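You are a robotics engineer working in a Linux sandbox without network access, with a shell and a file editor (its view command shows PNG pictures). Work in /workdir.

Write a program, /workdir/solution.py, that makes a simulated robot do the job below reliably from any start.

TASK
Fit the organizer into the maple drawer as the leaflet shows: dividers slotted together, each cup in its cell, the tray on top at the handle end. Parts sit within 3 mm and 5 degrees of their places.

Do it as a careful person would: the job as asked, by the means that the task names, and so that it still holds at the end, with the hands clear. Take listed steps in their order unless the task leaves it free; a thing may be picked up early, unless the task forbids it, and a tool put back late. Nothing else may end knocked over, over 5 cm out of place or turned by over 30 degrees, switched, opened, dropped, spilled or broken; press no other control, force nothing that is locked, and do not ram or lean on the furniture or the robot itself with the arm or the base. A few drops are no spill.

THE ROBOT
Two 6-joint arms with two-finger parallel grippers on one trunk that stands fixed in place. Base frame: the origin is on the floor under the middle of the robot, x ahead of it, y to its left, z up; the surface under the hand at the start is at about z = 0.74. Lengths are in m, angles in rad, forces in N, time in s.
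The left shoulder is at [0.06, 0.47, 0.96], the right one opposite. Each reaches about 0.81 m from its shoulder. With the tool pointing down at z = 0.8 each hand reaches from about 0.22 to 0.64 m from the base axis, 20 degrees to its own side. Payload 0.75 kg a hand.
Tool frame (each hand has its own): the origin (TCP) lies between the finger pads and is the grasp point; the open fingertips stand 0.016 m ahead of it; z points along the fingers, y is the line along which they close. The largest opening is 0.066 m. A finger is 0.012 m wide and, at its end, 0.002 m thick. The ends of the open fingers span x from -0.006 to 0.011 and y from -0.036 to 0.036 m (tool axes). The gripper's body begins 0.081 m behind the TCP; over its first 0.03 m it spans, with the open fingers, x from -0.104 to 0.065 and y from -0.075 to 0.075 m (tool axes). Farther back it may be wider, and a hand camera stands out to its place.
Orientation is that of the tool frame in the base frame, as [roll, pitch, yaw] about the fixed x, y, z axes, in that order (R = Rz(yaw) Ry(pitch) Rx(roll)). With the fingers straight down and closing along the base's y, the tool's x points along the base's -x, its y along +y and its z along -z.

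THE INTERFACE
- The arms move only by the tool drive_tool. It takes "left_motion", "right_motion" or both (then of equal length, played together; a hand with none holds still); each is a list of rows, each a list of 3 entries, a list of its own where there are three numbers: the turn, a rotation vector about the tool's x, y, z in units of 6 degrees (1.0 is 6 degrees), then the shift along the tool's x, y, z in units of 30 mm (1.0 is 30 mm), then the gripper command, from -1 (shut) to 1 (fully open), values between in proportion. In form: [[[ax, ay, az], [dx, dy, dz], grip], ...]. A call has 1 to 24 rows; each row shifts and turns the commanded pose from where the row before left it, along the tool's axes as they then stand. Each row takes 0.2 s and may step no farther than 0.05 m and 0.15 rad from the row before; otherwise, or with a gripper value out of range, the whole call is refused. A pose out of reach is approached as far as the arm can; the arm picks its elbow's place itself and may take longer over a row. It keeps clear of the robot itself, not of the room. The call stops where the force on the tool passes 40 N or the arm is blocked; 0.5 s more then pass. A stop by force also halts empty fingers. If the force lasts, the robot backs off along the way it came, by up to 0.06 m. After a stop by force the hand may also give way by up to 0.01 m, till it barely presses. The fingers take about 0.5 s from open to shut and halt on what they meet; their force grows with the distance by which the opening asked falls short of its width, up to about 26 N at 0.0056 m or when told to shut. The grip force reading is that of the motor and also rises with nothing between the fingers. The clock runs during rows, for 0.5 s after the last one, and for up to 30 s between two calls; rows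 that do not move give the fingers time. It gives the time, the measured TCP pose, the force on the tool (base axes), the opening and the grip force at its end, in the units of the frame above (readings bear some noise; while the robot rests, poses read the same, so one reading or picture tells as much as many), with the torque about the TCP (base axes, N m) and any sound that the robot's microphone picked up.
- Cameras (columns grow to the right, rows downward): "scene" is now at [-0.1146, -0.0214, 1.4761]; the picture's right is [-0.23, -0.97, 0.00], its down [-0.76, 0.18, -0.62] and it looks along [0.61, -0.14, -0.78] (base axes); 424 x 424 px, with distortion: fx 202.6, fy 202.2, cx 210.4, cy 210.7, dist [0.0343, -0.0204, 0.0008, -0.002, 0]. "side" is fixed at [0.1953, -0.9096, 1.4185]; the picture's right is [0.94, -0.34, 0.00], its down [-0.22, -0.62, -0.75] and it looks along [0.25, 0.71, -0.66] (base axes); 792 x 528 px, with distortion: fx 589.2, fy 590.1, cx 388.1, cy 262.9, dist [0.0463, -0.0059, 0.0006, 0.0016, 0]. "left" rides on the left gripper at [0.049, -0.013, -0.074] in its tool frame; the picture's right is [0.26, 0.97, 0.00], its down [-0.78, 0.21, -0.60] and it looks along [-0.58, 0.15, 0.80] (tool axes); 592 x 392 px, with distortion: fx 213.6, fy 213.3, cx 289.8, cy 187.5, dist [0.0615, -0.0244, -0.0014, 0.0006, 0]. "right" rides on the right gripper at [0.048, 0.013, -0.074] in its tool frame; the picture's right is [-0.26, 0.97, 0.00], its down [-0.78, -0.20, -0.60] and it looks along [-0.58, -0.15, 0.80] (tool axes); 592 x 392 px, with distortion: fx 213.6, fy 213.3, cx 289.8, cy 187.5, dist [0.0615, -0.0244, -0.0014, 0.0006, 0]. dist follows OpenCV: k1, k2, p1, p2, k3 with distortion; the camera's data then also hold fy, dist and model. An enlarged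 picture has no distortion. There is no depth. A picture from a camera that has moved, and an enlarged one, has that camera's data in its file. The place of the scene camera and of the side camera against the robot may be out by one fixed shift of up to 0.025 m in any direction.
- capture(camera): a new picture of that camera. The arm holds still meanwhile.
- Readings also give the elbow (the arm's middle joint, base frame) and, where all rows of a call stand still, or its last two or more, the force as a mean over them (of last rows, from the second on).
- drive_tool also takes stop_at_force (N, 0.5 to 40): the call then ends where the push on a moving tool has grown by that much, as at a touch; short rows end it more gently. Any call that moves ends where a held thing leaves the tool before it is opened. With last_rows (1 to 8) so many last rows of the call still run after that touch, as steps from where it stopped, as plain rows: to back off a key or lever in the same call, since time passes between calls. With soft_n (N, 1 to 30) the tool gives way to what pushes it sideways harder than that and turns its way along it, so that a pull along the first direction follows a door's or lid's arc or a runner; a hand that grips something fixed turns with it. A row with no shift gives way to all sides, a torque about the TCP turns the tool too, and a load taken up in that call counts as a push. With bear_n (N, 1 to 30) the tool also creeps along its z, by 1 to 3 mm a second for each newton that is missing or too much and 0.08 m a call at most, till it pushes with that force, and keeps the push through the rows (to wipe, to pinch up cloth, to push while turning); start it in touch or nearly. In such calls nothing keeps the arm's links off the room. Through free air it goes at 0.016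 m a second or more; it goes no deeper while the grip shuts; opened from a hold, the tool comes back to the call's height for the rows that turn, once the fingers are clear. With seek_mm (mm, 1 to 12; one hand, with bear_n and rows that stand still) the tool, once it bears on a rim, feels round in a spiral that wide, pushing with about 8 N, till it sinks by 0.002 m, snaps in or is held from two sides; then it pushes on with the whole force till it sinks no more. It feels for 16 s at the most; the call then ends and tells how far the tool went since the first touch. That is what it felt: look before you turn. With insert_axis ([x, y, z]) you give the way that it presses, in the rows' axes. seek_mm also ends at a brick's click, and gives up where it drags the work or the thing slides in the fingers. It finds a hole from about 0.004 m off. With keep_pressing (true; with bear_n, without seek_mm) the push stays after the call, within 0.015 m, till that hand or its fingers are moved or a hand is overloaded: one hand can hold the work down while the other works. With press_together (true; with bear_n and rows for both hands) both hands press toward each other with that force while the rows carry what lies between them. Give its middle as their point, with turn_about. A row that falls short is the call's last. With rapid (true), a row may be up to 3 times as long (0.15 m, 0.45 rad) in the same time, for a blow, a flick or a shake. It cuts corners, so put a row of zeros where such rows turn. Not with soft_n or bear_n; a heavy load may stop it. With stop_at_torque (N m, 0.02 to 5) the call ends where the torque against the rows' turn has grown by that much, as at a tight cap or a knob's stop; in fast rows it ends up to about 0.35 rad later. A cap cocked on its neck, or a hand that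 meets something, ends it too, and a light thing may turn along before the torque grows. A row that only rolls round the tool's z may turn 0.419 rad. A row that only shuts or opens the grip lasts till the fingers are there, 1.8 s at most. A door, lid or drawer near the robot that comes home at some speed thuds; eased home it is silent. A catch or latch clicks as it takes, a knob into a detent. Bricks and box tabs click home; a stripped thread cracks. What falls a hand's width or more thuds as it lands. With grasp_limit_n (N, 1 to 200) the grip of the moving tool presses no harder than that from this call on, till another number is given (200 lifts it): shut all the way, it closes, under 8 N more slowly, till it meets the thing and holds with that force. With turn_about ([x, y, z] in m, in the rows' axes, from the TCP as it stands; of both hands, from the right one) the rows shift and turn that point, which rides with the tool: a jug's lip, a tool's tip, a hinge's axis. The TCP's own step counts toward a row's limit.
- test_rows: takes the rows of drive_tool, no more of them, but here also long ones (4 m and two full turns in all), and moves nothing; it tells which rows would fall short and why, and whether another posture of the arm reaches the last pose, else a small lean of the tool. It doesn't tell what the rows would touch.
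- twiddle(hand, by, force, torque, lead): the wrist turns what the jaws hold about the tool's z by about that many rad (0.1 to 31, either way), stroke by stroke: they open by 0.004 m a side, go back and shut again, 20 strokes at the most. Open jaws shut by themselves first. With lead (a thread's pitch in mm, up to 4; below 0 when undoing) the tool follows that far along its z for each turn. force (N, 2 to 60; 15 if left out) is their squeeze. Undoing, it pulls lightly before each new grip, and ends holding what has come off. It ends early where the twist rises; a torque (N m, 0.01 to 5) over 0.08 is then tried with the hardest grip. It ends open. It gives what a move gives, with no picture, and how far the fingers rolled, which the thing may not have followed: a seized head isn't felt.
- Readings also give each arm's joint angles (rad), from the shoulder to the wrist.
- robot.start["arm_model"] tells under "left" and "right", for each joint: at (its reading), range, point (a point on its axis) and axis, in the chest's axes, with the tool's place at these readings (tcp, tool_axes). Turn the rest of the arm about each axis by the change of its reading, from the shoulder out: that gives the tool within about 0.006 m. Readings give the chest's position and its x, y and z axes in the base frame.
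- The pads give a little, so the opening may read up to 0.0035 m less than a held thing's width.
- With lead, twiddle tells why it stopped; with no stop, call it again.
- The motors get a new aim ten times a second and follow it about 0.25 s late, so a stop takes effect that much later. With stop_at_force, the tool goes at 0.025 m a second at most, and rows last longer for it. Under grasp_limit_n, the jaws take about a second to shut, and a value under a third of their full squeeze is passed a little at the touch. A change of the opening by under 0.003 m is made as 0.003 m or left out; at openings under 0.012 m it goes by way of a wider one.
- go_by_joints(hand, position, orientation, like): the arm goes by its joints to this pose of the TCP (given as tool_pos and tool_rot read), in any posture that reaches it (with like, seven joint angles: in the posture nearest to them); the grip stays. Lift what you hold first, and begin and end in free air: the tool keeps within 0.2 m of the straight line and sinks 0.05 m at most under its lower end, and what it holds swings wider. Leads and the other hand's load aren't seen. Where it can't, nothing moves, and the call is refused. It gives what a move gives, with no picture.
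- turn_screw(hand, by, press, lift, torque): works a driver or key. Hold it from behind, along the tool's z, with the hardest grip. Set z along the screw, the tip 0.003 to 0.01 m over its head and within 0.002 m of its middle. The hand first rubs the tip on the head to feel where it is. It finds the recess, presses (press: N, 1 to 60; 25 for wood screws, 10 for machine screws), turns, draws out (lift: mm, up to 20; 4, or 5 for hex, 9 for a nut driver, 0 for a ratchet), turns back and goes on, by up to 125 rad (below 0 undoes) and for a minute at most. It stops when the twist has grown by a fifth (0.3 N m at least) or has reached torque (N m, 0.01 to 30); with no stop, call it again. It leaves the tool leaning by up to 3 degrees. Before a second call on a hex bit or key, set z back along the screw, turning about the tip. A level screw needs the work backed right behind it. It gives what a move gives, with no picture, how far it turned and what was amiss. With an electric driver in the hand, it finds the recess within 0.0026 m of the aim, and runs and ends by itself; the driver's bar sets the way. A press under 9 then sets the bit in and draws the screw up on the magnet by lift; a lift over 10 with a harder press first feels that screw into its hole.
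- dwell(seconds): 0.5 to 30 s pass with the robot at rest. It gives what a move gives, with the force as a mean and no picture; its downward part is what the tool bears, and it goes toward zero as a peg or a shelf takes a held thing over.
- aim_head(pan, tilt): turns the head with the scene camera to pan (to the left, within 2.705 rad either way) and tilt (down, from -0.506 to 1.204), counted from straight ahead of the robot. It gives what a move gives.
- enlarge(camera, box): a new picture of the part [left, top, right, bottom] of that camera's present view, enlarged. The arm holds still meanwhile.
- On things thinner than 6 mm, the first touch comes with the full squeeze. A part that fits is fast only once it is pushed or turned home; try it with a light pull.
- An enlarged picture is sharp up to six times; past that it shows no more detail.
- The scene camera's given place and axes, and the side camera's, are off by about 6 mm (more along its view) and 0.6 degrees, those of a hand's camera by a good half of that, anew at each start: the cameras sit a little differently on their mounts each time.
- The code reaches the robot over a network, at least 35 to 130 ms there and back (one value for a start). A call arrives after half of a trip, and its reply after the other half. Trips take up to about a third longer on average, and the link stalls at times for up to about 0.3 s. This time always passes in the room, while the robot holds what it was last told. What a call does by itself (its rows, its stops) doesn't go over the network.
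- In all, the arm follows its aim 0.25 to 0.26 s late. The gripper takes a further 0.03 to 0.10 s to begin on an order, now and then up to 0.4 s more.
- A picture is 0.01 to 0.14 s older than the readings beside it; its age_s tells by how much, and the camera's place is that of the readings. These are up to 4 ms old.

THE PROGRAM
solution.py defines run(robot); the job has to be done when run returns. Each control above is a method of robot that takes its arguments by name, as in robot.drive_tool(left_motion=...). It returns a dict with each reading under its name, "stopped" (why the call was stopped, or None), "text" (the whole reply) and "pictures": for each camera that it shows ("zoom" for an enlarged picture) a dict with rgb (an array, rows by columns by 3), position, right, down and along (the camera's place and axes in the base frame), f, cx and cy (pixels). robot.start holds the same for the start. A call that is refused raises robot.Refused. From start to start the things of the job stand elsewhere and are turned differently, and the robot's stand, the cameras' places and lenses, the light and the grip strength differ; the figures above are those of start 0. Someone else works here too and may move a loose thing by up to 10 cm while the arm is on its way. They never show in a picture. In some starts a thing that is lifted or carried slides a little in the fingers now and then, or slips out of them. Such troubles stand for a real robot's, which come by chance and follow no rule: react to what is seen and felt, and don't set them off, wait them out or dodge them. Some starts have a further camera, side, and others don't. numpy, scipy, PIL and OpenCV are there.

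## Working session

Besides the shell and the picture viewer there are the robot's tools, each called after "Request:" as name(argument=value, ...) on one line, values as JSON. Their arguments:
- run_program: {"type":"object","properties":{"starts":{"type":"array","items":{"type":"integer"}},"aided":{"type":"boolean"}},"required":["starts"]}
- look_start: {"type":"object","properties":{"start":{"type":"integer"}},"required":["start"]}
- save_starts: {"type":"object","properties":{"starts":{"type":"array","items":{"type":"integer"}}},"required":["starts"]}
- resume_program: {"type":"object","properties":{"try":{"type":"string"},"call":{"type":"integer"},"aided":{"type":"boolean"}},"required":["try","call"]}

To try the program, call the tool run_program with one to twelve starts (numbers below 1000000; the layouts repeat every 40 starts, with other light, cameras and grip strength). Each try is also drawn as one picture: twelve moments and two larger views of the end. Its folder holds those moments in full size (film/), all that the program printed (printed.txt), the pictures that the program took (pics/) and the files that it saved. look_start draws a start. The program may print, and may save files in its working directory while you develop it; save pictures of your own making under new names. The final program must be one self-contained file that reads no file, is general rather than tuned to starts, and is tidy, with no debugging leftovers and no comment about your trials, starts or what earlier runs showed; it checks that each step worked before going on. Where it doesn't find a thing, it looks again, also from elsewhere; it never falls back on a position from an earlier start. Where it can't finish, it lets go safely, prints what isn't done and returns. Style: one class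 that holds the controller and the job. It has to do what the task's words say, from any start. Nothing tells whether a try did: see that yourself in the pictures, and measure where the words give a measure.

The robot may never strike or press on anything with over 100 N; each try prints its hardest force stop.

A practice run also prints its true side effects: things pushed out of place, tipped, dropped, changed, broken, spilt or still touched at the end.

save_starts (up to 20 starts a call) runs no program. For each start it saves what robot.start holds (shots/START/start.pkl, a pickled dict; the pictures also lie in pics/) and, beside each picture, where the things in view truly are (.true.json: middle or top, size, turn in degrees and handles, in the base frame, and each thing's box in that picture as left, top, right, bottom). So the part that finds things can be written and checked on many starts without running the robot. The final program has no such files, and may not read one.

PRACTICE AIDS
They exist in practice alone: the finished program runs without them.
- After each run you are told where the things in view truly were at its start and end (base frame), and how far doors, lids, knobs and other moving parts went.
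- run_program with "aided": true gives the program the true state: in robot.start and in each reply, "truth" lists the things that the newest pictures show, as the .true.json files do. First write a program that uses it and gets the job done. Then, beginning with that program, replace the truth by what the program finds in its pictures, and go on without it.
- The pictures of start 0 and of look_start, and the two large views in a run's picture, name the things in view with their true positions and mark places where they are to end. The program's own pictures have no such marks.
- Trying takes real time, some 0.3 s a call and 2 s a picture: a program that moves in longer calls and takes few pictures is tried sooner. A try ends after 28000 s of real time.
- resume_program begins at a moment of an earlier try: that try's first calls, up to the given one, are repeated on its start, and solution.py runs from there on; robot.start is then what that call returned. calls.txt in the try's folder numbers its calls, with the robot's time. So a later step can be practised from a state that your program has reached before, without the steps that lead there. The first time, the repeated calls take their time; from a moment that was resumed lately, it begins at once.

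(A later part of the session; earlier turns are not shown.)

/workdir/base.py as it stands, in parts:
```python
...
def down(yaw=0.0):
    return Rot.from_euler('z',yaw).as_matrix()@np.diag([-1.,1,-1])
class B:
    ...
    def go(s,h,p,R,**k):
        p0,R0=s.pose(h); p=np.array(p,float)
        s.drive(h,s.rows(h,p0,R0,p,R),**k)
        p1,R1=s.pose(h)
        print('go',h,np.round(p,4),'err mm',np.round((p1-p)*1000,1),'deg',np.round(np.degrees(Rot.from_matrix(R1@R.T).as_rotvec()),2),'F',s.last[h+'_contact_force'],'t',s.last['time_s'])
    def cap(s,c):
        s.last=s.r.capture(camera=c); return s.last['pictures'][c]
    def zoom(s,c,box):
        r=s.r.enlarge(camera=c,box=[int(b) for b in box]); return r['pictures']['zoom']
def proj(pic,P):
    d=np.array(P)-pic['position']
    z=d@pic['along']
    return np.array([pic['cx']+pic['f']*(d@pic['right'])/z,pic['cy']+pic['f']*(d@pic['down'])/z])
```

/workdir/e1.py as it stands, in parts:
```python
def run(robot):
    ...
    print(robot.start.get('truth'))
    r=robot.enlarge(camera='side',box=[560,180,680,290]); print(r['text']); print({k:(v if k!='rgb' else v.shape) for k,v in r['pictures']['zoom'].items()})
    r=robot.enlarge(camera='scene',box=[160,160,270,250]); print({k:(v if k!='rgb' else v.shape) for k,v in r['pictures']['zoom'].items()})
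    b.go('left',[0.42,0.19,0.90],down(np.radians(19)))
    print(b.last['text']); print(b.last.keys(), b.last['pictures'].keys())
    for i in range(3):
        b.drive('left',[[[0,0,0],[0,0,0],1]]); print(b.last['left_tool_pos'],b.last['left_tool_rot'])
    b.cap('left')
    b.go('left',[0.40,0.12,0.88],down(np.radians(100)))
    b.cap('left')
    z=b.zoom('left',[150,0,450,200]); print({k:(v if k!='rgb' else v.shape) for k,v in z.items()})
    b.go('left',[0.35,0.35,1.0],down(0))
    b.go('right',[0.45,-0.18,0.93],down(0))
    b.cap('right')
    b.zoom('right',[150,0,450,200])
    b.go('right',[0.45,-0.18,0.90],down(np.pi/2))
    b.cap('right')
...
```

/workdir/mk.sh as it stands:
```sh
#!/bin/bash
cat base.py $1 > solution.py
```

```bash
cd /workdir; sed -i "s/s.last=s.r.capture(camera=c); return s.last\['pictures'\]\[c\]/r=s.r.capture(camera=c); s.rc=r; return r['pictures'][c]/" base.py; sed -i "s/    b.go('left',\[0.40,0.12/    print(b.rc.keys(),b.rc['text'],b.rc.get('truth'))\n&/" e1.py; ./mk.sh e1.py; cat runs/004_start0/calls.txt; ls runs/004_start0 runs/004_start0/*; head -c 1500 runs/004_start0/printed.txt
```

```text
1 0.1 s enlarge
2 0.2 s enlarge
3 1.9 s drive_tool
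4 2.7 s drive_tool
5 3.5 s drive_tool
6 4.2 s drive_tool
7 4.3 s capture
runs/004_start0/calls.txt
runs/004_start0/film.png
runs/004_start0/printed.txt
runs/004_start0/solution.py

runs/004_start0:
calls.txt
film
film.png
pics
printed.txt
solution.py

runs/004_start0/film:
00_0s.png
01_0s.png
02_0s.png
03_0s.png
04_0s.png
05_0s.png
06_4s.png
07_4s.png
08_4s.png
09_4s.png
10_4s.png
11_4s.png

runs/004_start0/pics:
000_left.json
000_left.png
000_right.json
000_right.png
000_scene.json
000_scene.png
000_side.json
000_side.png
001_zoom.json
001_zoom.png
002_zoom.json
002_zoom.png
007_left.json
007_left.png
[{'name': 'maple drawer case', 'centre': [0.449, -0.177, 0.79], 'size': [0.379, 0.25, 0.1], 'yaw': 90.0, 'tilt': 0, 'foot_top_z': [0.74, 0.84]}, {'name': 'long divider', 'centre': [0.455, 0.249, 0.766], 'size': [0.307, 0.006, 0.04], 'yaw': 19.0, 'tilt': 0, 'foot_top_z': [0.746, 0.786]}, {'name': 'cross divider', 'centre': [0.483, 0.17, 0.766], 'size': [0.207, 0.006, 0.04], 'yaw': 19.0, 'tilt': 0, 'foot_top_z': [0.746, 0.786]}, {'name': 'long divider', 'centre': [0.469, 0.21, 0.766], 'size': [0.307, 0.006, 0.04], 'yaw': 19.0, 'tilt': 0, 'foot_top_z': [0.746, 0.786]}, {'name': 'cross divider', 'centre': [0.496, 0.131, 0.766], 'size': [0.207, 0.006, 0.04], 'yaw': 19.0, 'tilt': 0, 'foot_top_z': [0.746, 0.786]}, {'name': 'blue organizer cup', 'centre': [0.581, -0.431, 0.776], 'size': [0.056, 0.056, 0.06], 'yaw': -43.0, 'tilt': 0, 'foot_top_z': [0.746, 0.806]}, {'name': 'white organizer cup', 'centre': [0.344, -0.465, 0.776], 'size': [0.056, 0.056, 0.06], 'yaw': 14.0, 'tilt': 0, 'foot_top_z': [0.746, 0.806]}, {'name': 'sliding top tray', 'centre': [0.469, -0.547, 0.757], 'size': [0.056, 0.206, 0.022], 'yaw': -86.0, 'tilt': 0, 'foot_top_z': [0.746, 0.768]}, {'name': 'divider board',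 'centre': [0.476, 0.19, 0.75], 'size': [0.17, 0.3, 0.02], 'yaw': -71.0, 'tilt': 0, 'foot_top_z': [0.74, 0.76]}, {'name': 'cup board', 'centre': [0.466, -0.5, 0.743], 'size': [0.17, 0.3, 0.006], 'yaw': -86.0, 'tilt': 0, 'foot_top_z': [0.74, 0.746]}]
4.79 times; it has an f, cx and cy of its own
{'position
```

Request:
run_program(starts=[0], aided=true)

```text
start 0: the program ran to its end; ended at 48 s after 56 calls; force stops 0; side effects: none; picture: runs/005_start0/film.png
truly, at the start (base frame, m): maple drawer case middle [0.449, -0.177, 0.79], turned 90.0 degrees; long divider middle [0.455, 0.249, 0.766], turned 19.0 degrees; cross divider middle [0.483, 0.17, 0.766], turned 19.0 degrees; long divider middle [0.469, 0.21, 0.766], turned 19.0 degrees; cross divider middle [0.496, 0.131, 0.766], turned 19.0 degrees; blue organizer cup middle [0.581, -0.431, 0.776], turned -43.0 degrees; white organizer cup middle [0.344, -0.465, 0.776], turned 14.0 degrees; sliding top tray middle [0.469, -0.547, 0.757], turned -86.0 degrees; divider board middle [0.476, 0.19, 0.75], turned -71.0 degrees; cup board middle [0.466, -0.5, 0.743], turned -86.0 degrees
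truly, at the end (base frame, m): maple drawer case middle [0.449, -0.177, 0.79], turned 90.0 degrees; long divider middle [0.455, 0.249, 0.766], turned 19.0 degrees; cross divider middle [0.483, 0.17, 0.766], turned 19.0 degrees; long divider middle [0.469, 0.21, 0.766], turned 19.0 degrees; cross divider middle [0.496, 0.131, 0.766], turned 19.0 degrees; blue organizer cup middle [0.581, -0.431, 0.776], turned -43.0 degrees; white organizer cup middle [0.344, -0.465, 0.776], turned 14.0 degrees; sliding top tray middle [0.469, -0.547, 0.757], turned -86.0 degrees; cup board middle [0.466, -0.5, 0.743], turned -86.0 degrees; divider board middle [0.476, 0.19, 0.75], turned -71.0 degrees
    0.09] [2.4, -0.6, -3.2] [0.581, 0.532, 0.0, 1.269, -0.244, 1.04, 0.658]
(0, 1, 0) [-1.1  0.9  0.3] [0.05 0.12 0.02] [-1.4, -2.2, -2.1] [0.585, 0.532, 0.0, 1.269, -0.246, 1.042, 0.66]
(0, 1, 0) [-0.8  3.2  2.2] [ 0.11 -0.23  0.04] [-2.4, -2.6, -2.9] [0.592, 0.532, 0.0, 1.262, -0.248, 1.045, 0.667]
(0, 1, 0) [-0.1  1.   0.6] [ 0.   -0.06  0.  ] [-3.0, -2.7, -2.5] [0.593, 0.532, 0.0, 1.26, -0.248, 1.047, 0.668]
(0, 1, 0) [0.  1.9 2.6] [ 0.06 -0.11  0.02] [-5.1, -4.1, -2.5] [0.597, 0.532, 0.0, 1.253, -0.248, 1.052, 0.67]
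(0, 1, 0) [-0.2  2.2  2. ] [ 0.22 -0.28 -0.03] [-7.5, -4.4, -1.4] [0.6, 0.532, 0.0, 1.246, -0.25, 1.054, 0.672]
(0, -1, 0) [0.  0.  0.3] [-0.11  0.06 -0.04] [-5.6, -4.7, -1.5] [0.6, 0.532, 0.0, 1.244, -0.25, 1.058, 0.672]
(0, -1, 0) [0.5 0.5 0.2] [ 0.16 -0.17  0.06] [4.9, 2.8, 1.7] [0.6, 0.532, 0.0, 1.244, -0.25, 1.054, 0.672]
(0, -1, 0) [-0.2 -0.4 -1.3] [-0.06  0.11  0.09] [5.5, 5.9, 1.8] [0.6, 0.532, 0.0, 1.248, -0.25, 1.049, 0.672]
(0, -1, 0) [ 0.1 -1.7 -1.5] [-0.    0.06 -0.11] [6.6, 4.8, 0.9] [0.597, 0.532, 0.0, 1.253, -0.25, 1.047, 0.672]
(0, -1, 0) [ 1.2 -1.9 -0.6] [ 0.    0.   -0.11] [6.4, 5.4, 0.0] [0.593, 0.532, 0.0, 1.255, -0.25, 1.045, 0.67]
(0, -1, 0) [-0.7 -1.3 -2.6] [-0.16  0.23  0.05] [8.3, 5.6, 0.2] [0.592, 0.532, 0.0, 1.264, -0.25, 1.042, 0.668]
(0, 0, 1) [ 0.1 -0.7  0. ] [0. 0. 0.] [7.9, 7.2, -0.6] [0.59, 0.531, 0.0, 1.264, -0.248, 1.042, 0.667]
(0, 0, 1) [-1.2 -0.8  0. ] [-0.22  0.28  0.03] [1.9, 2.9, -2.5] [0.59, 0.531, 0.0, 1.265, -0.246, 1.049, 0.665]
(0, 0, 1) [-0.9 -0.5  0.1] [-0.22  0.28 -0.08] [0.1, -0.2, -4.8] [0.59, 0.531, 0.0, 1.264, -0.246, 1.054, 0.663]
(0, 0, 1) [0.7 0.1 2. ] [0. 0. 0.] [-0.7, 0.7, -4.6] [0.59, 0.531, 0.0, 1.257, -0.244, 1.059, 0.661]
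(0, 0, 1) [ 0.1 -0.8  2.3] [ 0.11 -0.06 -0.02] [3.1, 2.8, -3.5] [0.588, 0.525, 0.0, 1.257, -0.244, 1.063, 0.658]
(0, 0, -1) [0.2 0.2 0.3] [ 0.11 -0.11  0.04] [7.7, 5.5, -1.3] [0.588, 0.525, 0.0, 1.257, -0.244, 1.061, 0.658]
(0, 0, -1) [ 0.2  0.3 -0.1] [ 0.11 -0.17  0.04] [9.3, 6.7, 0.0] [0.588, 0.525, 0.0, 1.258, -0.244, 1.056, 0.658]
(0, 0, -1) [0.3 0.3 0. ] [ 0.06 -0.11  0.08] [8.5, 5.6, 0.0] [0.588, 0.525, 0.0, 1.26, -0.244, 1.052, 0.658]
(0, 0, -1) [0.5 0.3 0.1] [ 0.11 -0.11  0.04] [7.3, 5.2, 0.5] [0.588, 0.525, 0.0, 1.26, -0.244, 1.049, 0.658]
(0, 0, -1) [ 0.3  0.  -1.2] [ 0.11 -0.11  0.1 ] [6.7, 5.2, 1.0] [0.586, 0.525, 0.0, 1.265, -0.244, 1.042, 0.658]
go right [ 0.35 -0.45  1.  ] err mm [-0.2 -0.4  2.5] deg [ 0.49 -0.69 -0.49] F [5.6, 1.3, 0.6] t 47.8
```

```bash
cd /workdir; ls runs/005_start0/pics; tail -n +2 runs/005_start0/printed.txt | cut -c1-400 | grep -v "^left_\|^right_"; cd runs/005_start0/pics; python3 -c "
import cv2,glob,numpy as np
fs=sorted(f for f in glob.glob('*.png') if not f.startswith('000'))
for f in fs: print(f,cv2.imread(f).shape)
"
```

```text
000_left.json
000_left.png
000_right.json
000_right.png
000_scene.json
000_scene.png
000_side.json
000_side.png
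001_zoom.json
001_zoom.png
002_zoom.json
002_zoom.png
007_left.json
007_left.png
010_left.json
010_left.png
011_zoom.json
011_zoom.png
015_right.json
015_right.png
016_zoom.json
016_zoom.png
018_right.json
018_right.png
019_zoom.json
019_zoom.png
022_right.json
022_right.png
063_scene.json
063_scene.png
064_zoom.json
064_zoom.png
4.79 times; it has an f, cx and cy of its own
{'position': array([ 0.1953, -0.9096,  1.4185]), 'right': array([ 0.9408, -0.3389,  0.    ]), 'down': array([-0.2233, -0.62  , -0.7522]), 'along': array([ 0.2549,  0.7077, -0.659 ]), 'f': 2824.3, 'cx': -704.2, 'cy': 394.7, 'age_s': 0.036, 'rgb': (524, 792, 3)}
{'position': array([-0.1146, -0.0214,  1.4761]), 'right': array([-0.2258, -0.9742,  0.    ]), 'down': array([-0.7616,  0.1765, -0.6236]), 'along': array([ 0.6075, -0.1408, -0.7818]), 'f': 783.1, 'cx': 193.9, 'cy': 234.0, 'age_s': 0.044, 'rgb': (424, 424, 3)}
go left [0.42 0.19 0.9 ] err mm [ 1.2 -4.6 -6. ] deg [-0.08  0.52 -0.4 ] F [6.9, -4.5, -1.0] t 1.9
time_s: 1.9
left joints allow a turn about the tool's z of: [4.014, -1.92]
chest position: [-0.0002, -0.0, 0.9599]
chest axes: [[1.0, 0.0, 0.0], [0.0, 1.0, 0.0], [0.0, 0.0, 1.0]]
head pan, tilt: [-0.227, 0.897]
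dict_keys(['stopped', 'text', 'time_s', 'left_tool_pos', 'left_tool_rot', 'left_contact_force', 'left_torque', 'left_grip_width', 'left_gripper_force', 'left_joint angles', 'left_elbow', 'right_tool_pos', 'right_tool_rot', 'right_contact_force', 'right_torque', 'right_grip_width', 'right_gripper_force', 'right_joint angles', 'right_elbow', "left joints allow a turn about the tool's z of", 'chest p
[0.4206, 0.1855, 0.8931] [3.14, -0.011, -2.817]
[0.4206, 0.1856, 0.8931] [3.14, -0.011, -2.817]
[0.4205, 0.1857, 0.8931] [3.14, -0.011, -2.817]
dict_keys(['stopped', 'text', 'taken', 'truth', 'pictures']) taken [{'name': 'maple drawer case', 'centre': [0.449, -0.177, 0.79], 'size': [0.379, 0.25, 0.1], 'yaw': 90.0, 'tilt': 0, 'foot_top_z': [0.74, 0.84]}, {'name': 'long divider', 'centre': [0.455, 0.249, 0.766], 'size': [0.307, 0.006, 0.04], 'yaw': 19.0, 'tilt': 0, 'foot_top_z': [0.746, 0.786]}, {'name': 'cross divider', 'centre': [0.483, 0
go left [0.4  0.12 0.88] err mm [0.1 7.  8.1] deg [-0.22 -0.42  0.02] F [-7.2, 7.8, -0.8] t 7.0
{'position': array([0.4205, 0.0812, 0.9626]), 'right': array([-0.9059, -0.4234, -0.0062]), 'down': array([-0.3448,  0.7291,  0.5911]), 'along': array([-0.2457,  0.5377, -0.8066]), 'f': 431.5, 'cx': 276.8, 'cy': 366.7, 'age_s': 0.04, 'rgb': (393, 592, 3)}
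go left [0.35 0.35 1.  ] err mm [ 1.2 -5.8 -2.4] deg [-0.66 -0.29  0.49] F [7.3, -3.4, 0.4] t 10.3
go right [ 0.45 -0.18  0.93] err mm [ 1.  -3.8  1.2] deg [-0.49  0.51  0.21] F [-6.6, -4.9, -2.1] t 12.5
go right [ 0.45 -0.18  0.9 ] err mm [3.5 3.6 2.9] deg [ 0.62 -1.01 -0.88] F [-0.3, 0.7, 2.3] t 15.6
go right [ 0.55 -0.2   0.95] err mm [-5.9  1.5 -5.3] deg [-0.3   0.51  1.29] F [-7.5, -5.5, -0.5] t 18.7
(1, 0, 0) [2.3 1.  1. ] [ 0.    0.   -0.17] [-8.5, -5.0, -1.2] [0.586, 0.511, 0.0, 1.269, -0.244, 1.042, 0.654]
(1, 0, 0) [0.7 0.5 0.8] [ 0.   -0.11 -0.11] [-8.1, -4.8, -0.5] [0.586, 0.513, 0.0, 1.262, -0.244, 1.047, 0.654]
(1, 0, 0) [ 2.  -0.5 -1.6] [-0.    0.11 -0.11] [-7.6, -5.3, -0.7] [0.583, 0.522, 0.0, 1.253, -0.244, 1.049, 0.654]
(1, 0, 0) [ 2.6 -0.4  0.7] [ 0.   -0.11 -0.11] [-8.5, -4.7, -1.1] [0.579, 0.527, 0.0, 1.241, -0.243, 1.052, 0.651]
(1, 0, 0) [ 2.4  1.4 -0.6] [0. 0. 0.] [-9.6, -4.3, -0.8] [0.579, 0.538, 0.0, 1.225, -0.241, 1.058, 0.648]
(1, 0, 0) [2.4 0.  0.8] [0. 0. 0.] [-9.0, -5.3, -1.9] [0.576, 0.545, 0.0, 1.211, -0.239, 1.063, 0.644]
(-1, 0, 0) [0.3 0.2 0. ] [ 0.11 -0.06  0.04] [3.2, 2.9, 1.2] [0.576, 0.545, 0.0, 1.211, -0.239, 1.061, 0.644]
(-1, 0, 0) [-2.3 -1.4 -5.5] [-0.27  0.45  0.06] [6.8, 4.7, 0.8] [0.576, 0.545, 0.0, 1.229, -0.239, 1.056, 0.644]
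(-1, 0, 0) [-1.  -0.9 -2.6] [-0.22  0.22  0.03] [7.1, 6.0, 0.9] [0.576, 0.545, 0.0, 1.236, -0.239, 1.051, 0.644]
(-1, 0, 0) [-2.2 -1.5 -3.8] [-0.17  0.28 -0.06] [10.4, 6.2, -0.6] [0.576, 0.543, 0.0, 1.251, -0.241, 1.045, 0.648]
(-1, 0, 0) [-1.  -0.9 -0.9] [ 0.    0.   -0.06] [11.0, 5.9, 0.0] [0.576, 0.538, 0.0, 1.262, -0.243, 1.038, 0.651]
(-1, 0, 0) [-1.3 -0.2  0.6] [ 0.   -0.   -0.11] [10.6, 6.0, 0.3] [0.578, 0.534, 0.0, 1.269, -0.244, 1.038, 0.654]
(0, 1, 0) [-1.4  2.2  0.1] [-0.05 -0.    0.09] [2.4, -0.6, -3.2] [0.581, 0.532, 0.0, 1.269, -0.244, 1.04, 0.658]
(0, 1, 0) [-1.1  0.9  0.3] [0.05 0.12 0.02] [-1.4, -2.2, -2.1] [0.585, 0.532, 0.0, 1.269, -0.246, 1.042, 0.66]
(0, 1, 0) [-0.8  3.2  2.2] [ 0.11 -0.23  0.04] [-2.4, -2.6, -2.9] [0.592, 0.532, 0.0, 1.262, -0.248, 1.045, 0.667]
(0, 1, 0) [-0.1  1.   0.6] [ 0.   -0.06  0.  ] [-3.0, -2.7, -2.5] [0.593, 0.532, 0.0, 1.26, -0.248, 1.047, 0.668]
(0, 1, 0) [0.  1.9 2.6] [ 0.06 -0.11  0.02] [-5.1, -4.1, -2.5] [0.597, 0.532, 0.0, 1.253, -0.248, 1.052, 0.67]
(0, 1, 0) [-0.2  2.2  2. ] [ 0.22 -0.28 -0.03] [-7.5, -4.4, -1.4] [0.6, 0.532, 0.0, 1.246, -0.25, 1.054, 0.672]
(0, -1, 0) [0.  0.  0.3] [-0.11  0.06 -0.04] [-5.6, -4.7, -1.5] [0.6, 0.532, 0.0, 1.244, -0.25, 1.058, 0.672]
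(0, -1, 0) [0.5 0.5 0.2] [ 0.16 -0.17  0.06] [4.9, 2.8, 1.7] [0.6, 0.532, 0.0, 1.244, -0.25, 1.054, 0.672]
(0, -1, 0) [-0.2 -0.4 -1.3] [-0.06  0.11  0.09] [5.5, 5.9, 1.8] [0.6, 0.532, 0.0, 1.248, -0.25, 1.049, 0.672]
(0, -1, 0) [ 0.1 -1.7 -1.5] [-0.    0.06 -0.11] [6.6, 4.8, 0.9] [0.597, 0.532, 0.0, 1.253, -0.25, 1.047, 0.672]
(0, -1, 0) [ 1.2 -1.9 -0.6] [ 0.    0.   -0.11] [6.4, 5.4, 0.0] [0.593, 0.532, 0.0, 1.255, -0.25, 1.045, 0.67]
(0, -1, 0) [-0.7 -1.3 -2.6] [-0.16  0.23  0.05] [8.3, 5.6, 0.2] [0.592, 0.532, 0.0, 1.264, -0.25, 1.042, 0.668]
(0, 0, 1) [ 0.1 -0.7  0. ] [0. 0. 0.] [7.9, 7.2, -0.6] [0.59, 0.531, 0.0, 1.264, -0.248, 1.042, 0.667]
(0, 0, 1) [-1.2 -0.8  0. ] [-0.22  0.28  0.03] [1.9, 2.9, -2.5] [0.59, 0.531, 0.0, 1.265, -0.246, 1.049, 0.665]
(0, 0, 1) [-0.9 -0.5  0.1] [-0.22  0.28 -0.08] [0.1, -0.2, -4.8] [0.59, 0.531, 0.0, 1.264, -0.246, 1.054, 0.663]
(0, 0, 1) [0.7 0.1 2. ] [0. 0. 0.] [-0.7, 0.7, -4.6] [0.59, 0.531, 0.0, 1.257, -0.244, 1.059, 0.661]
(0, 0, 1) [ 0.1 -0.8  2.3] [ 0.11 -0.06 -0.02] [3.1, 2.8, -3.5] [0.588, 0.525, 0.0, 1.257, -0.244, 1.063, 0.658]
(0, 0, -1) [0.2 0.2 0.3] [ 0.11 -0.11  0.04] [7.7, 5.5, -1.3] [0.588, 0.525, 0.0, 1.257, -0.244, 1.061, 0.658]
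(0, 0, -1) [ 0.2  0.3 -0.1] [ 0.11 -0.17  0.04] [9.3, 6.7, 0.0] [0.588, 0.525, 0.0, 1.258, -0.244, 1.056, 0.658]
(0, 0, -1) [0.3 0.3 0. ] [ 0.06 -0.11  0.08] [8.5, 5.6, 0.0] [0.588, 0.525, 0.0, 1.26, -0.244, 1.052, 0.658]
(0, 0, -1) [0.5 0.3 0.1] [ 0.11 -0.11  0.04] [7.3, 5.2, 0.5] [0.588, 0.525, 0.0, 1.26, -0.244, 1.049, 0.658]
(0, 0, -1) [ 0.3  0.  -1.2] [ 0.11 -0.11  0.1 ] [6.7, 5.2, 1.0] [0.586, 0.525, 0.0, 1.265, -0.244, 1.042, 0.658]
go right [ 0.35 -0.45  1.  ] err mm [-0.2 -0.4  2.5] deg [ 0.49 -0.69 -0.49] F [5.6, 1.3, 0.6] t 47.8
001_zoom.png (524, 792, 3)
002_zoom.png (424, 424, 3)
007_left.png (392, 592, 3)
010_left.png (392, 592, 3)
011_zoom.png (393, 592, 3)
015_right.png (392, 592, 3)
016_zoom.png (393, 592, 3)
018_right.png (392, 592, 3)
019_zoom.png (393, 592, 3)
022_right.png (392, 592, 3)
063_scene.png (424, 424, 3)
064_zoom.png (424, 424, 3)
```

View /workdir/runs/005_start0/pics/001_zoom.png

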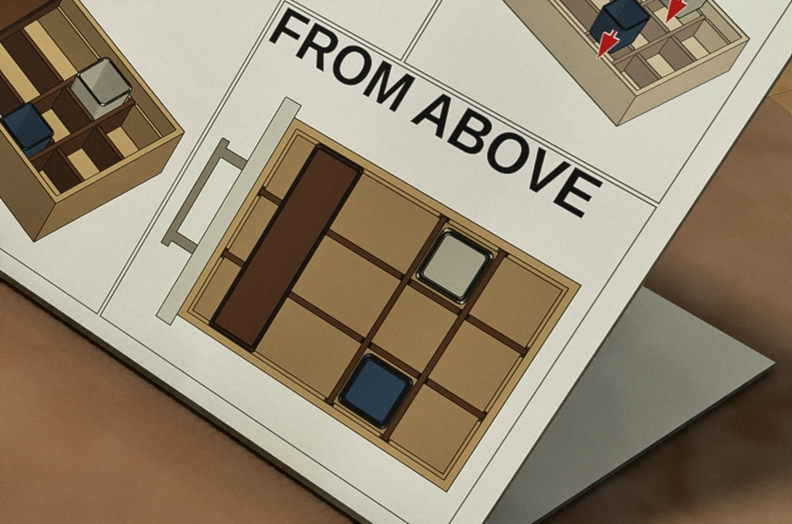

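```bash
cd /workdir; cat > mos.py <<'E'
import cv2,sys,numpy as np,os
def mosaic(fs,cols,out,scale=1.0):
    ims=[cv2.imread(f) if isinstance(f,str) else f for f in fs]
    H=max(i.shape[0] for i in ims);W=max(i.shape[1] for i in ims)
    rows=(len(ims)+cols-1)//cols
    M=np.zeros((H*rows,W*cols,3),np.uint8)
    for k,im in enumerate(ims):
        im=im.copy()
        if isinstance(fs[k],str): cv2.putText(im,os.path.basename(fs[k])[:-4],(3,14),0,0.5,(0,255,255),1)
        M[k//cols*H:k//cols*H+im.shape[0],k%cols*W:k%cols*W+im.shape[1]]=im
    if scale!=1: M=cv2.resize(M,None,fx=scale,fy=scale,interpolation=cv2.INTER_AREA if scale<1 else cv2.INTER_CUBIC)
    cv2.imwrite(out,M)
if __name__=='__main__':
    mosaic(sys.argv[3:],int(sys.argv[1]),'/workdir/v/m.png',float(sys.argv[2]))
E
cd runs/005_start0/pics; python3 /workdir/mos.py 3 1 007_left.png 010_left.png 011_zoom.png 015_right.png 016_zoom.png 018_right.png 019_zoom.png 022_right.png 002_zoom.png
```

```text
(no output)
```

View /workdir/v/m.png

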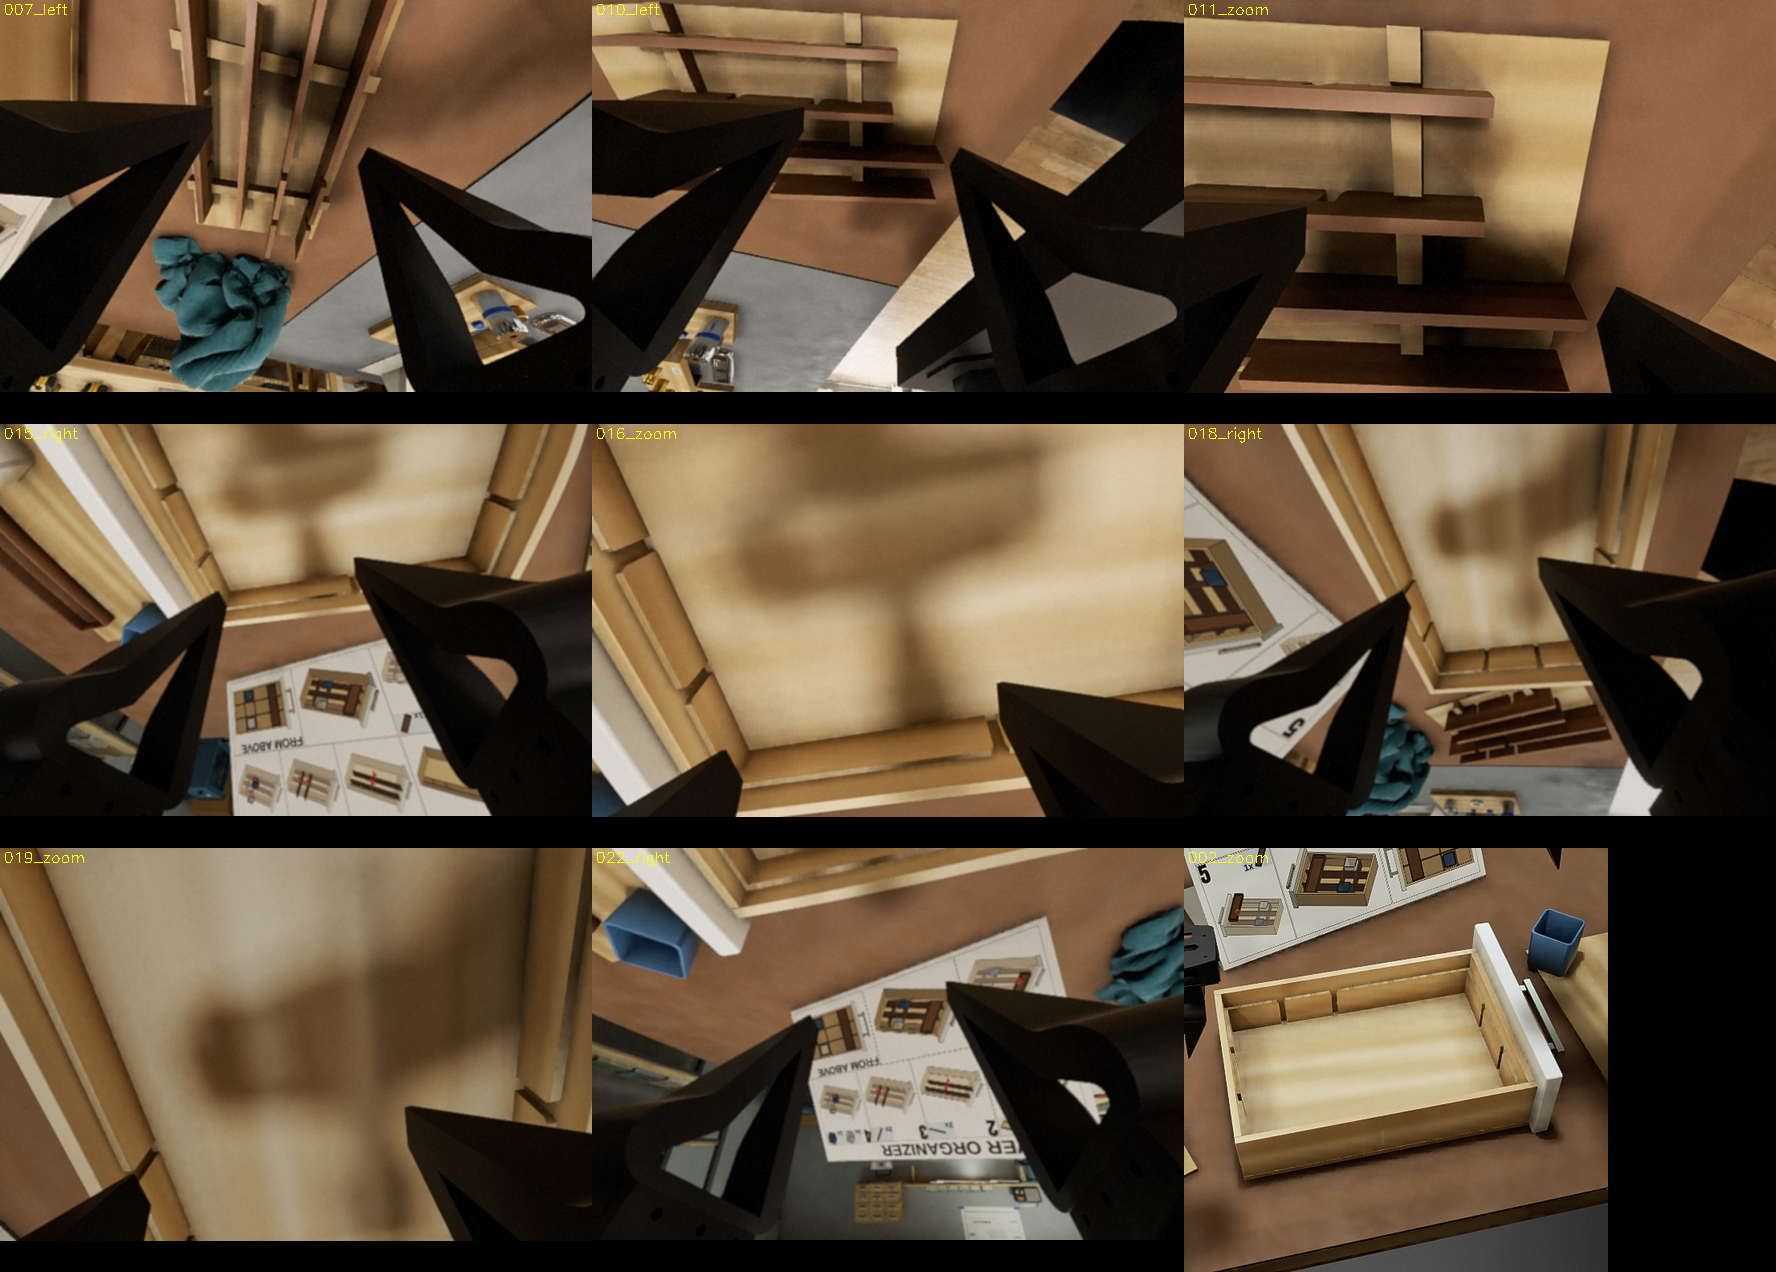

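```bash
cd /workdir; cat > e2.py <<'E'
def run(robot):
    b=B(robot)
    T={}
    for t in robot.start['truth']: T.setdefault(t['name'],[]).append(t)
    b.go('left',[0.25,0.62,1.05],down(0))
    b.go('right',[0.25,-0.62,1.05],down(0))
    pic=b.cap('side')
    def z(P,cam='side',w=132,h=88):
        u=proj(pic,P); print(P,u)
        x0=int(np.clip(u[0]-w/2,0,pic['rgb'].shape[1]-w)); y0=int(np.clip(u[1]-h/2,0,pic['rgb'].shape[0]-h))
        return b.zoom(cam,[x0,y0,x0+w,y0+h])
    d=T['maple drawer case'][0]; R=Rot.from_euler('z',d['yaw'],degrees=True).as_matrix(); c=np.array(d['centre'])
    for x,y in [(0.15,0.05),(0.15,-0.05),(0.05,0.1),(0.05,-0.1),(-0.13,0.06),(-0.13,-0.06)]:
        z(c+R@[x,y,0])
    d=T['divider board'][0]; R=Rot.from_euler('z',d['yaw'],degrees=True).as_matrix(); c=np.array(d['centre'])
    for x,y in [(0.0,0.08),(0,-0.08)]:
        z(c+R@[x,y,0.01])
    z(T['white organizer cup'][0]['centre']); z(T['sliding top tray'][0]['centre'])
    if abs(T['maple drawer case'][0]['yaw']+91)<0.5:
        b.zoom('side',[250,145,382,233])
    else:
        b.zoom('side',[575,190,707,278]); b.zoom('side',[600,130,732,218]);b.zoom('side',[540,95,672,183]);b.zoom('side',[460,150,592,238])
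E
./mk.sh e2.py
```

```text
(no output)
```

Request:
run_program(starts=[10,11], aided=true)

```text
start 10: the program ran to its end; ended at 9 s after 14 calls; force stops 0; side effects: none; picture: runs/006_start10/film.png
truly, at the start (base frame, m): maple drawer case middle [0.449, -0.018, 0.79], turned -91.0 degrees; long divider middle [0.419, 0.385, 0.766], turned 1.0 degrees; cross divider middle [0.42, 0.301, 0.766], turned 1.0 degrees; long divider middle [0.419, 0.343, 0.766], turned 1.0 degrees; cross divider middle [0.42, 0.259, 0.766], turned 1.0 degrees; blue organizer cup middle [0.573, -0.267, 0.775], turned 169.0 degrees; white organizer cup middle [0.392, -0.324, 0.776], turned -122.0 degrees; sliding top tray middle [0.464, -0.422, 0.757], turned -69.0 degrees; cup board middle [0.448, -0.379, 0.743], turned -69.0 degrees; divider board middle [0.42, 0.322, 0.75], turned -89.0 degrees
truly, at the end (base frame, m): maple drawer case middle [0.449, -0.018, 0.79], turned -91.0 degrees; long divider middle [0.419, 0.385, 0.766], turned 1.0 degrees; cross divider middle [0.42, 0.301, 0.766], turned 1.0 degrees; long divider middle [0.419, 0.343, 0.766], turned 1.0 degrees; cross divider middle [0.42, 0.259, 0.766], turned 1.0 degrees; blue organizer cup middle [0.573, -0.267, 0.775], turned 169.0 degrees; white organizer cup middle [0.392, -0.324, 0.776], turned -122.0 degrees; sliding top tray middle [0.464, -0.422, 0.757], turned -69.0 degrees; cup board middle [0.448, -0.379, 0.743], turned -69.0 degrees
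go left [0.25 0.62 1.05] err mm [-4.1 -4.1 -8.5] deg [-1.7   0.52 -0.03] F [-3.8, -3.7, -3.9] t 4.0
go right [ 0.25 -0.62  1.05] err mm [-3.8  3.9 -8.8] deg [ 1.92  0.28 -0.1 ] F [-3.3, 3.3, -3.5] t 8.2
[ 0.49637452 -0.16884977  0.79      ] [400.05119323 186.80185712]
[ 0.39638975 -0.16710453  0.79      ] [441.14540488 194.47246284]
[ 0.54811215 -0.06973763  0.79      ] [369.07212448 214.95018898]
[ 0.34814261 -0.06624714  0.79      ] [455.01976516 231.80793393]
[0.51125967 0.11093306 0.79      ] [365.18421269 284.74764351]
[0.39127795 0.11302734 0.79      ] [421.36016179 296.8747073 ]
[0.49998782 0.32339619 0.76      ] [344.05521215 388.11580485]
[0.34001218 0.32060381 0.76      ] [426.7714881  405.41365433]
[0.392, -0.324, 0.776] [452.31243088 152.48848263]
[0.464, -0.422, 0.757] [430.7824586  128.04913578]

start 11: the program ran to its end; ended at 10 s after 17 calls; force stops 0; side effects: none; picture: runs/006_start11/film.png
truly, at the start (base frame, m): maple drawer case middle [0.598, -0.096, 0.79], turned -94.0 degrees; long divider middle [0.526, 0.298, 0.766], turned -4.0 degrees; cross divider middle [0.521, 0.214, 0.766], turned -4.0 degrees; long divider middle [0.523, 0.256, 0.766], turned -4.0 degrees; cross divider middle [0.518, 0.172, 0.766], turned -4.0 degrees; blue organizer cup middle [0.672, -0.39, 0.776], turned -87.0 degrees; white organizer cup middle [0.4, -0.335, 0.773], turned -95.0 degrees; sliding top tray middle [0.62, -0.482, 0.757], turned 90.0 degrees; divider board middle [0.522, 0.235, 0.75], turned -94.0 degrees
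truly, at the end (base frame, m): maple drawer case middle [0.598, -0.096, 0.79], turned -94.0 degrees; long divider middle [0.526, 0.298, 0.766], turned -4.0 degrees; cross divider middle [0.521, 0.214, 0.766], turned -4.0 degrees; long divider middle [0.523, 0.256, 0.766], turned -4.0 degrees; cross divider middle [0.518, 0.172, 0.766], turned -4.0 degrees; blue organizer cup middle [0.672, -0.39, 0.776], turned -87.0 degrees; white organizer cup middle [0.4, -0.335, 0.773], turned -95.0 degrees; sliding top tray middle [0.62, -0.482, 0.757], turned 90.0 degrees
go left [0.25 0.62 1.05] err mm [-2.7 -4.  -6.6] deg [-1.41  0.11  0.04] F [-2.4, -2.9, -3.1] t 3.8
go right [ 0.25 -0.62  1.05] err mm [-2.5  3.  -8.6] deg [ 1.7   0.29 -0.1 ] F [-3.7, 3.1, -2.5] t 7.8
[ 0.63741473 -0.24912243  0.79      ] [479.45350657 317.67349485]
[ 0.53765833 -0.24214678  0.79      ] [422.76681039 320.57195063]
[ 0.69426858 -0.15285385  0.79      ] [496.29689139 273.2448652 ]
[ 0.49475577 -0.13890256  0.79      ] [390.49018711 278.28815579]
[0.66692218 0.02949794 0.79      ] [460.5701694  209.62181827]
[0.5472145  0.03786871 0.79      ] [403.89665514 212.02947019]
[0.60180512 0.22941948 0.76      ] [414.03926607 165.26386182]
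[0.44219488 0.24058052 0.76      ] [347.09949381 167.86250653]
[0.4, -0.335, 0.773] [349.11985912 381.8707434 ]
[0.62, -0.482, 0.757] [503.42087436 456.54044777]
```

```bash
cd /workdir; cd runs/006_start10/pics; ls *zoom.png; python3 /workdir/mos.py 2 1 $(ls *zoom.png | head -6); cp /workdir/v/m.png /workdir/v/m1.png;  python3 /workdir/mos.py 2 1 $(ls *zoom.png | tail -n +7)
```

```text
005_zoom.png
006_zoom.png
007_zoom.png
008_zoom.png
009_zoom.png
010_zoom.png
011_zoom.png
012_zoom.png
013_zoom.png
014_zoom.png
015_zoom.png
```

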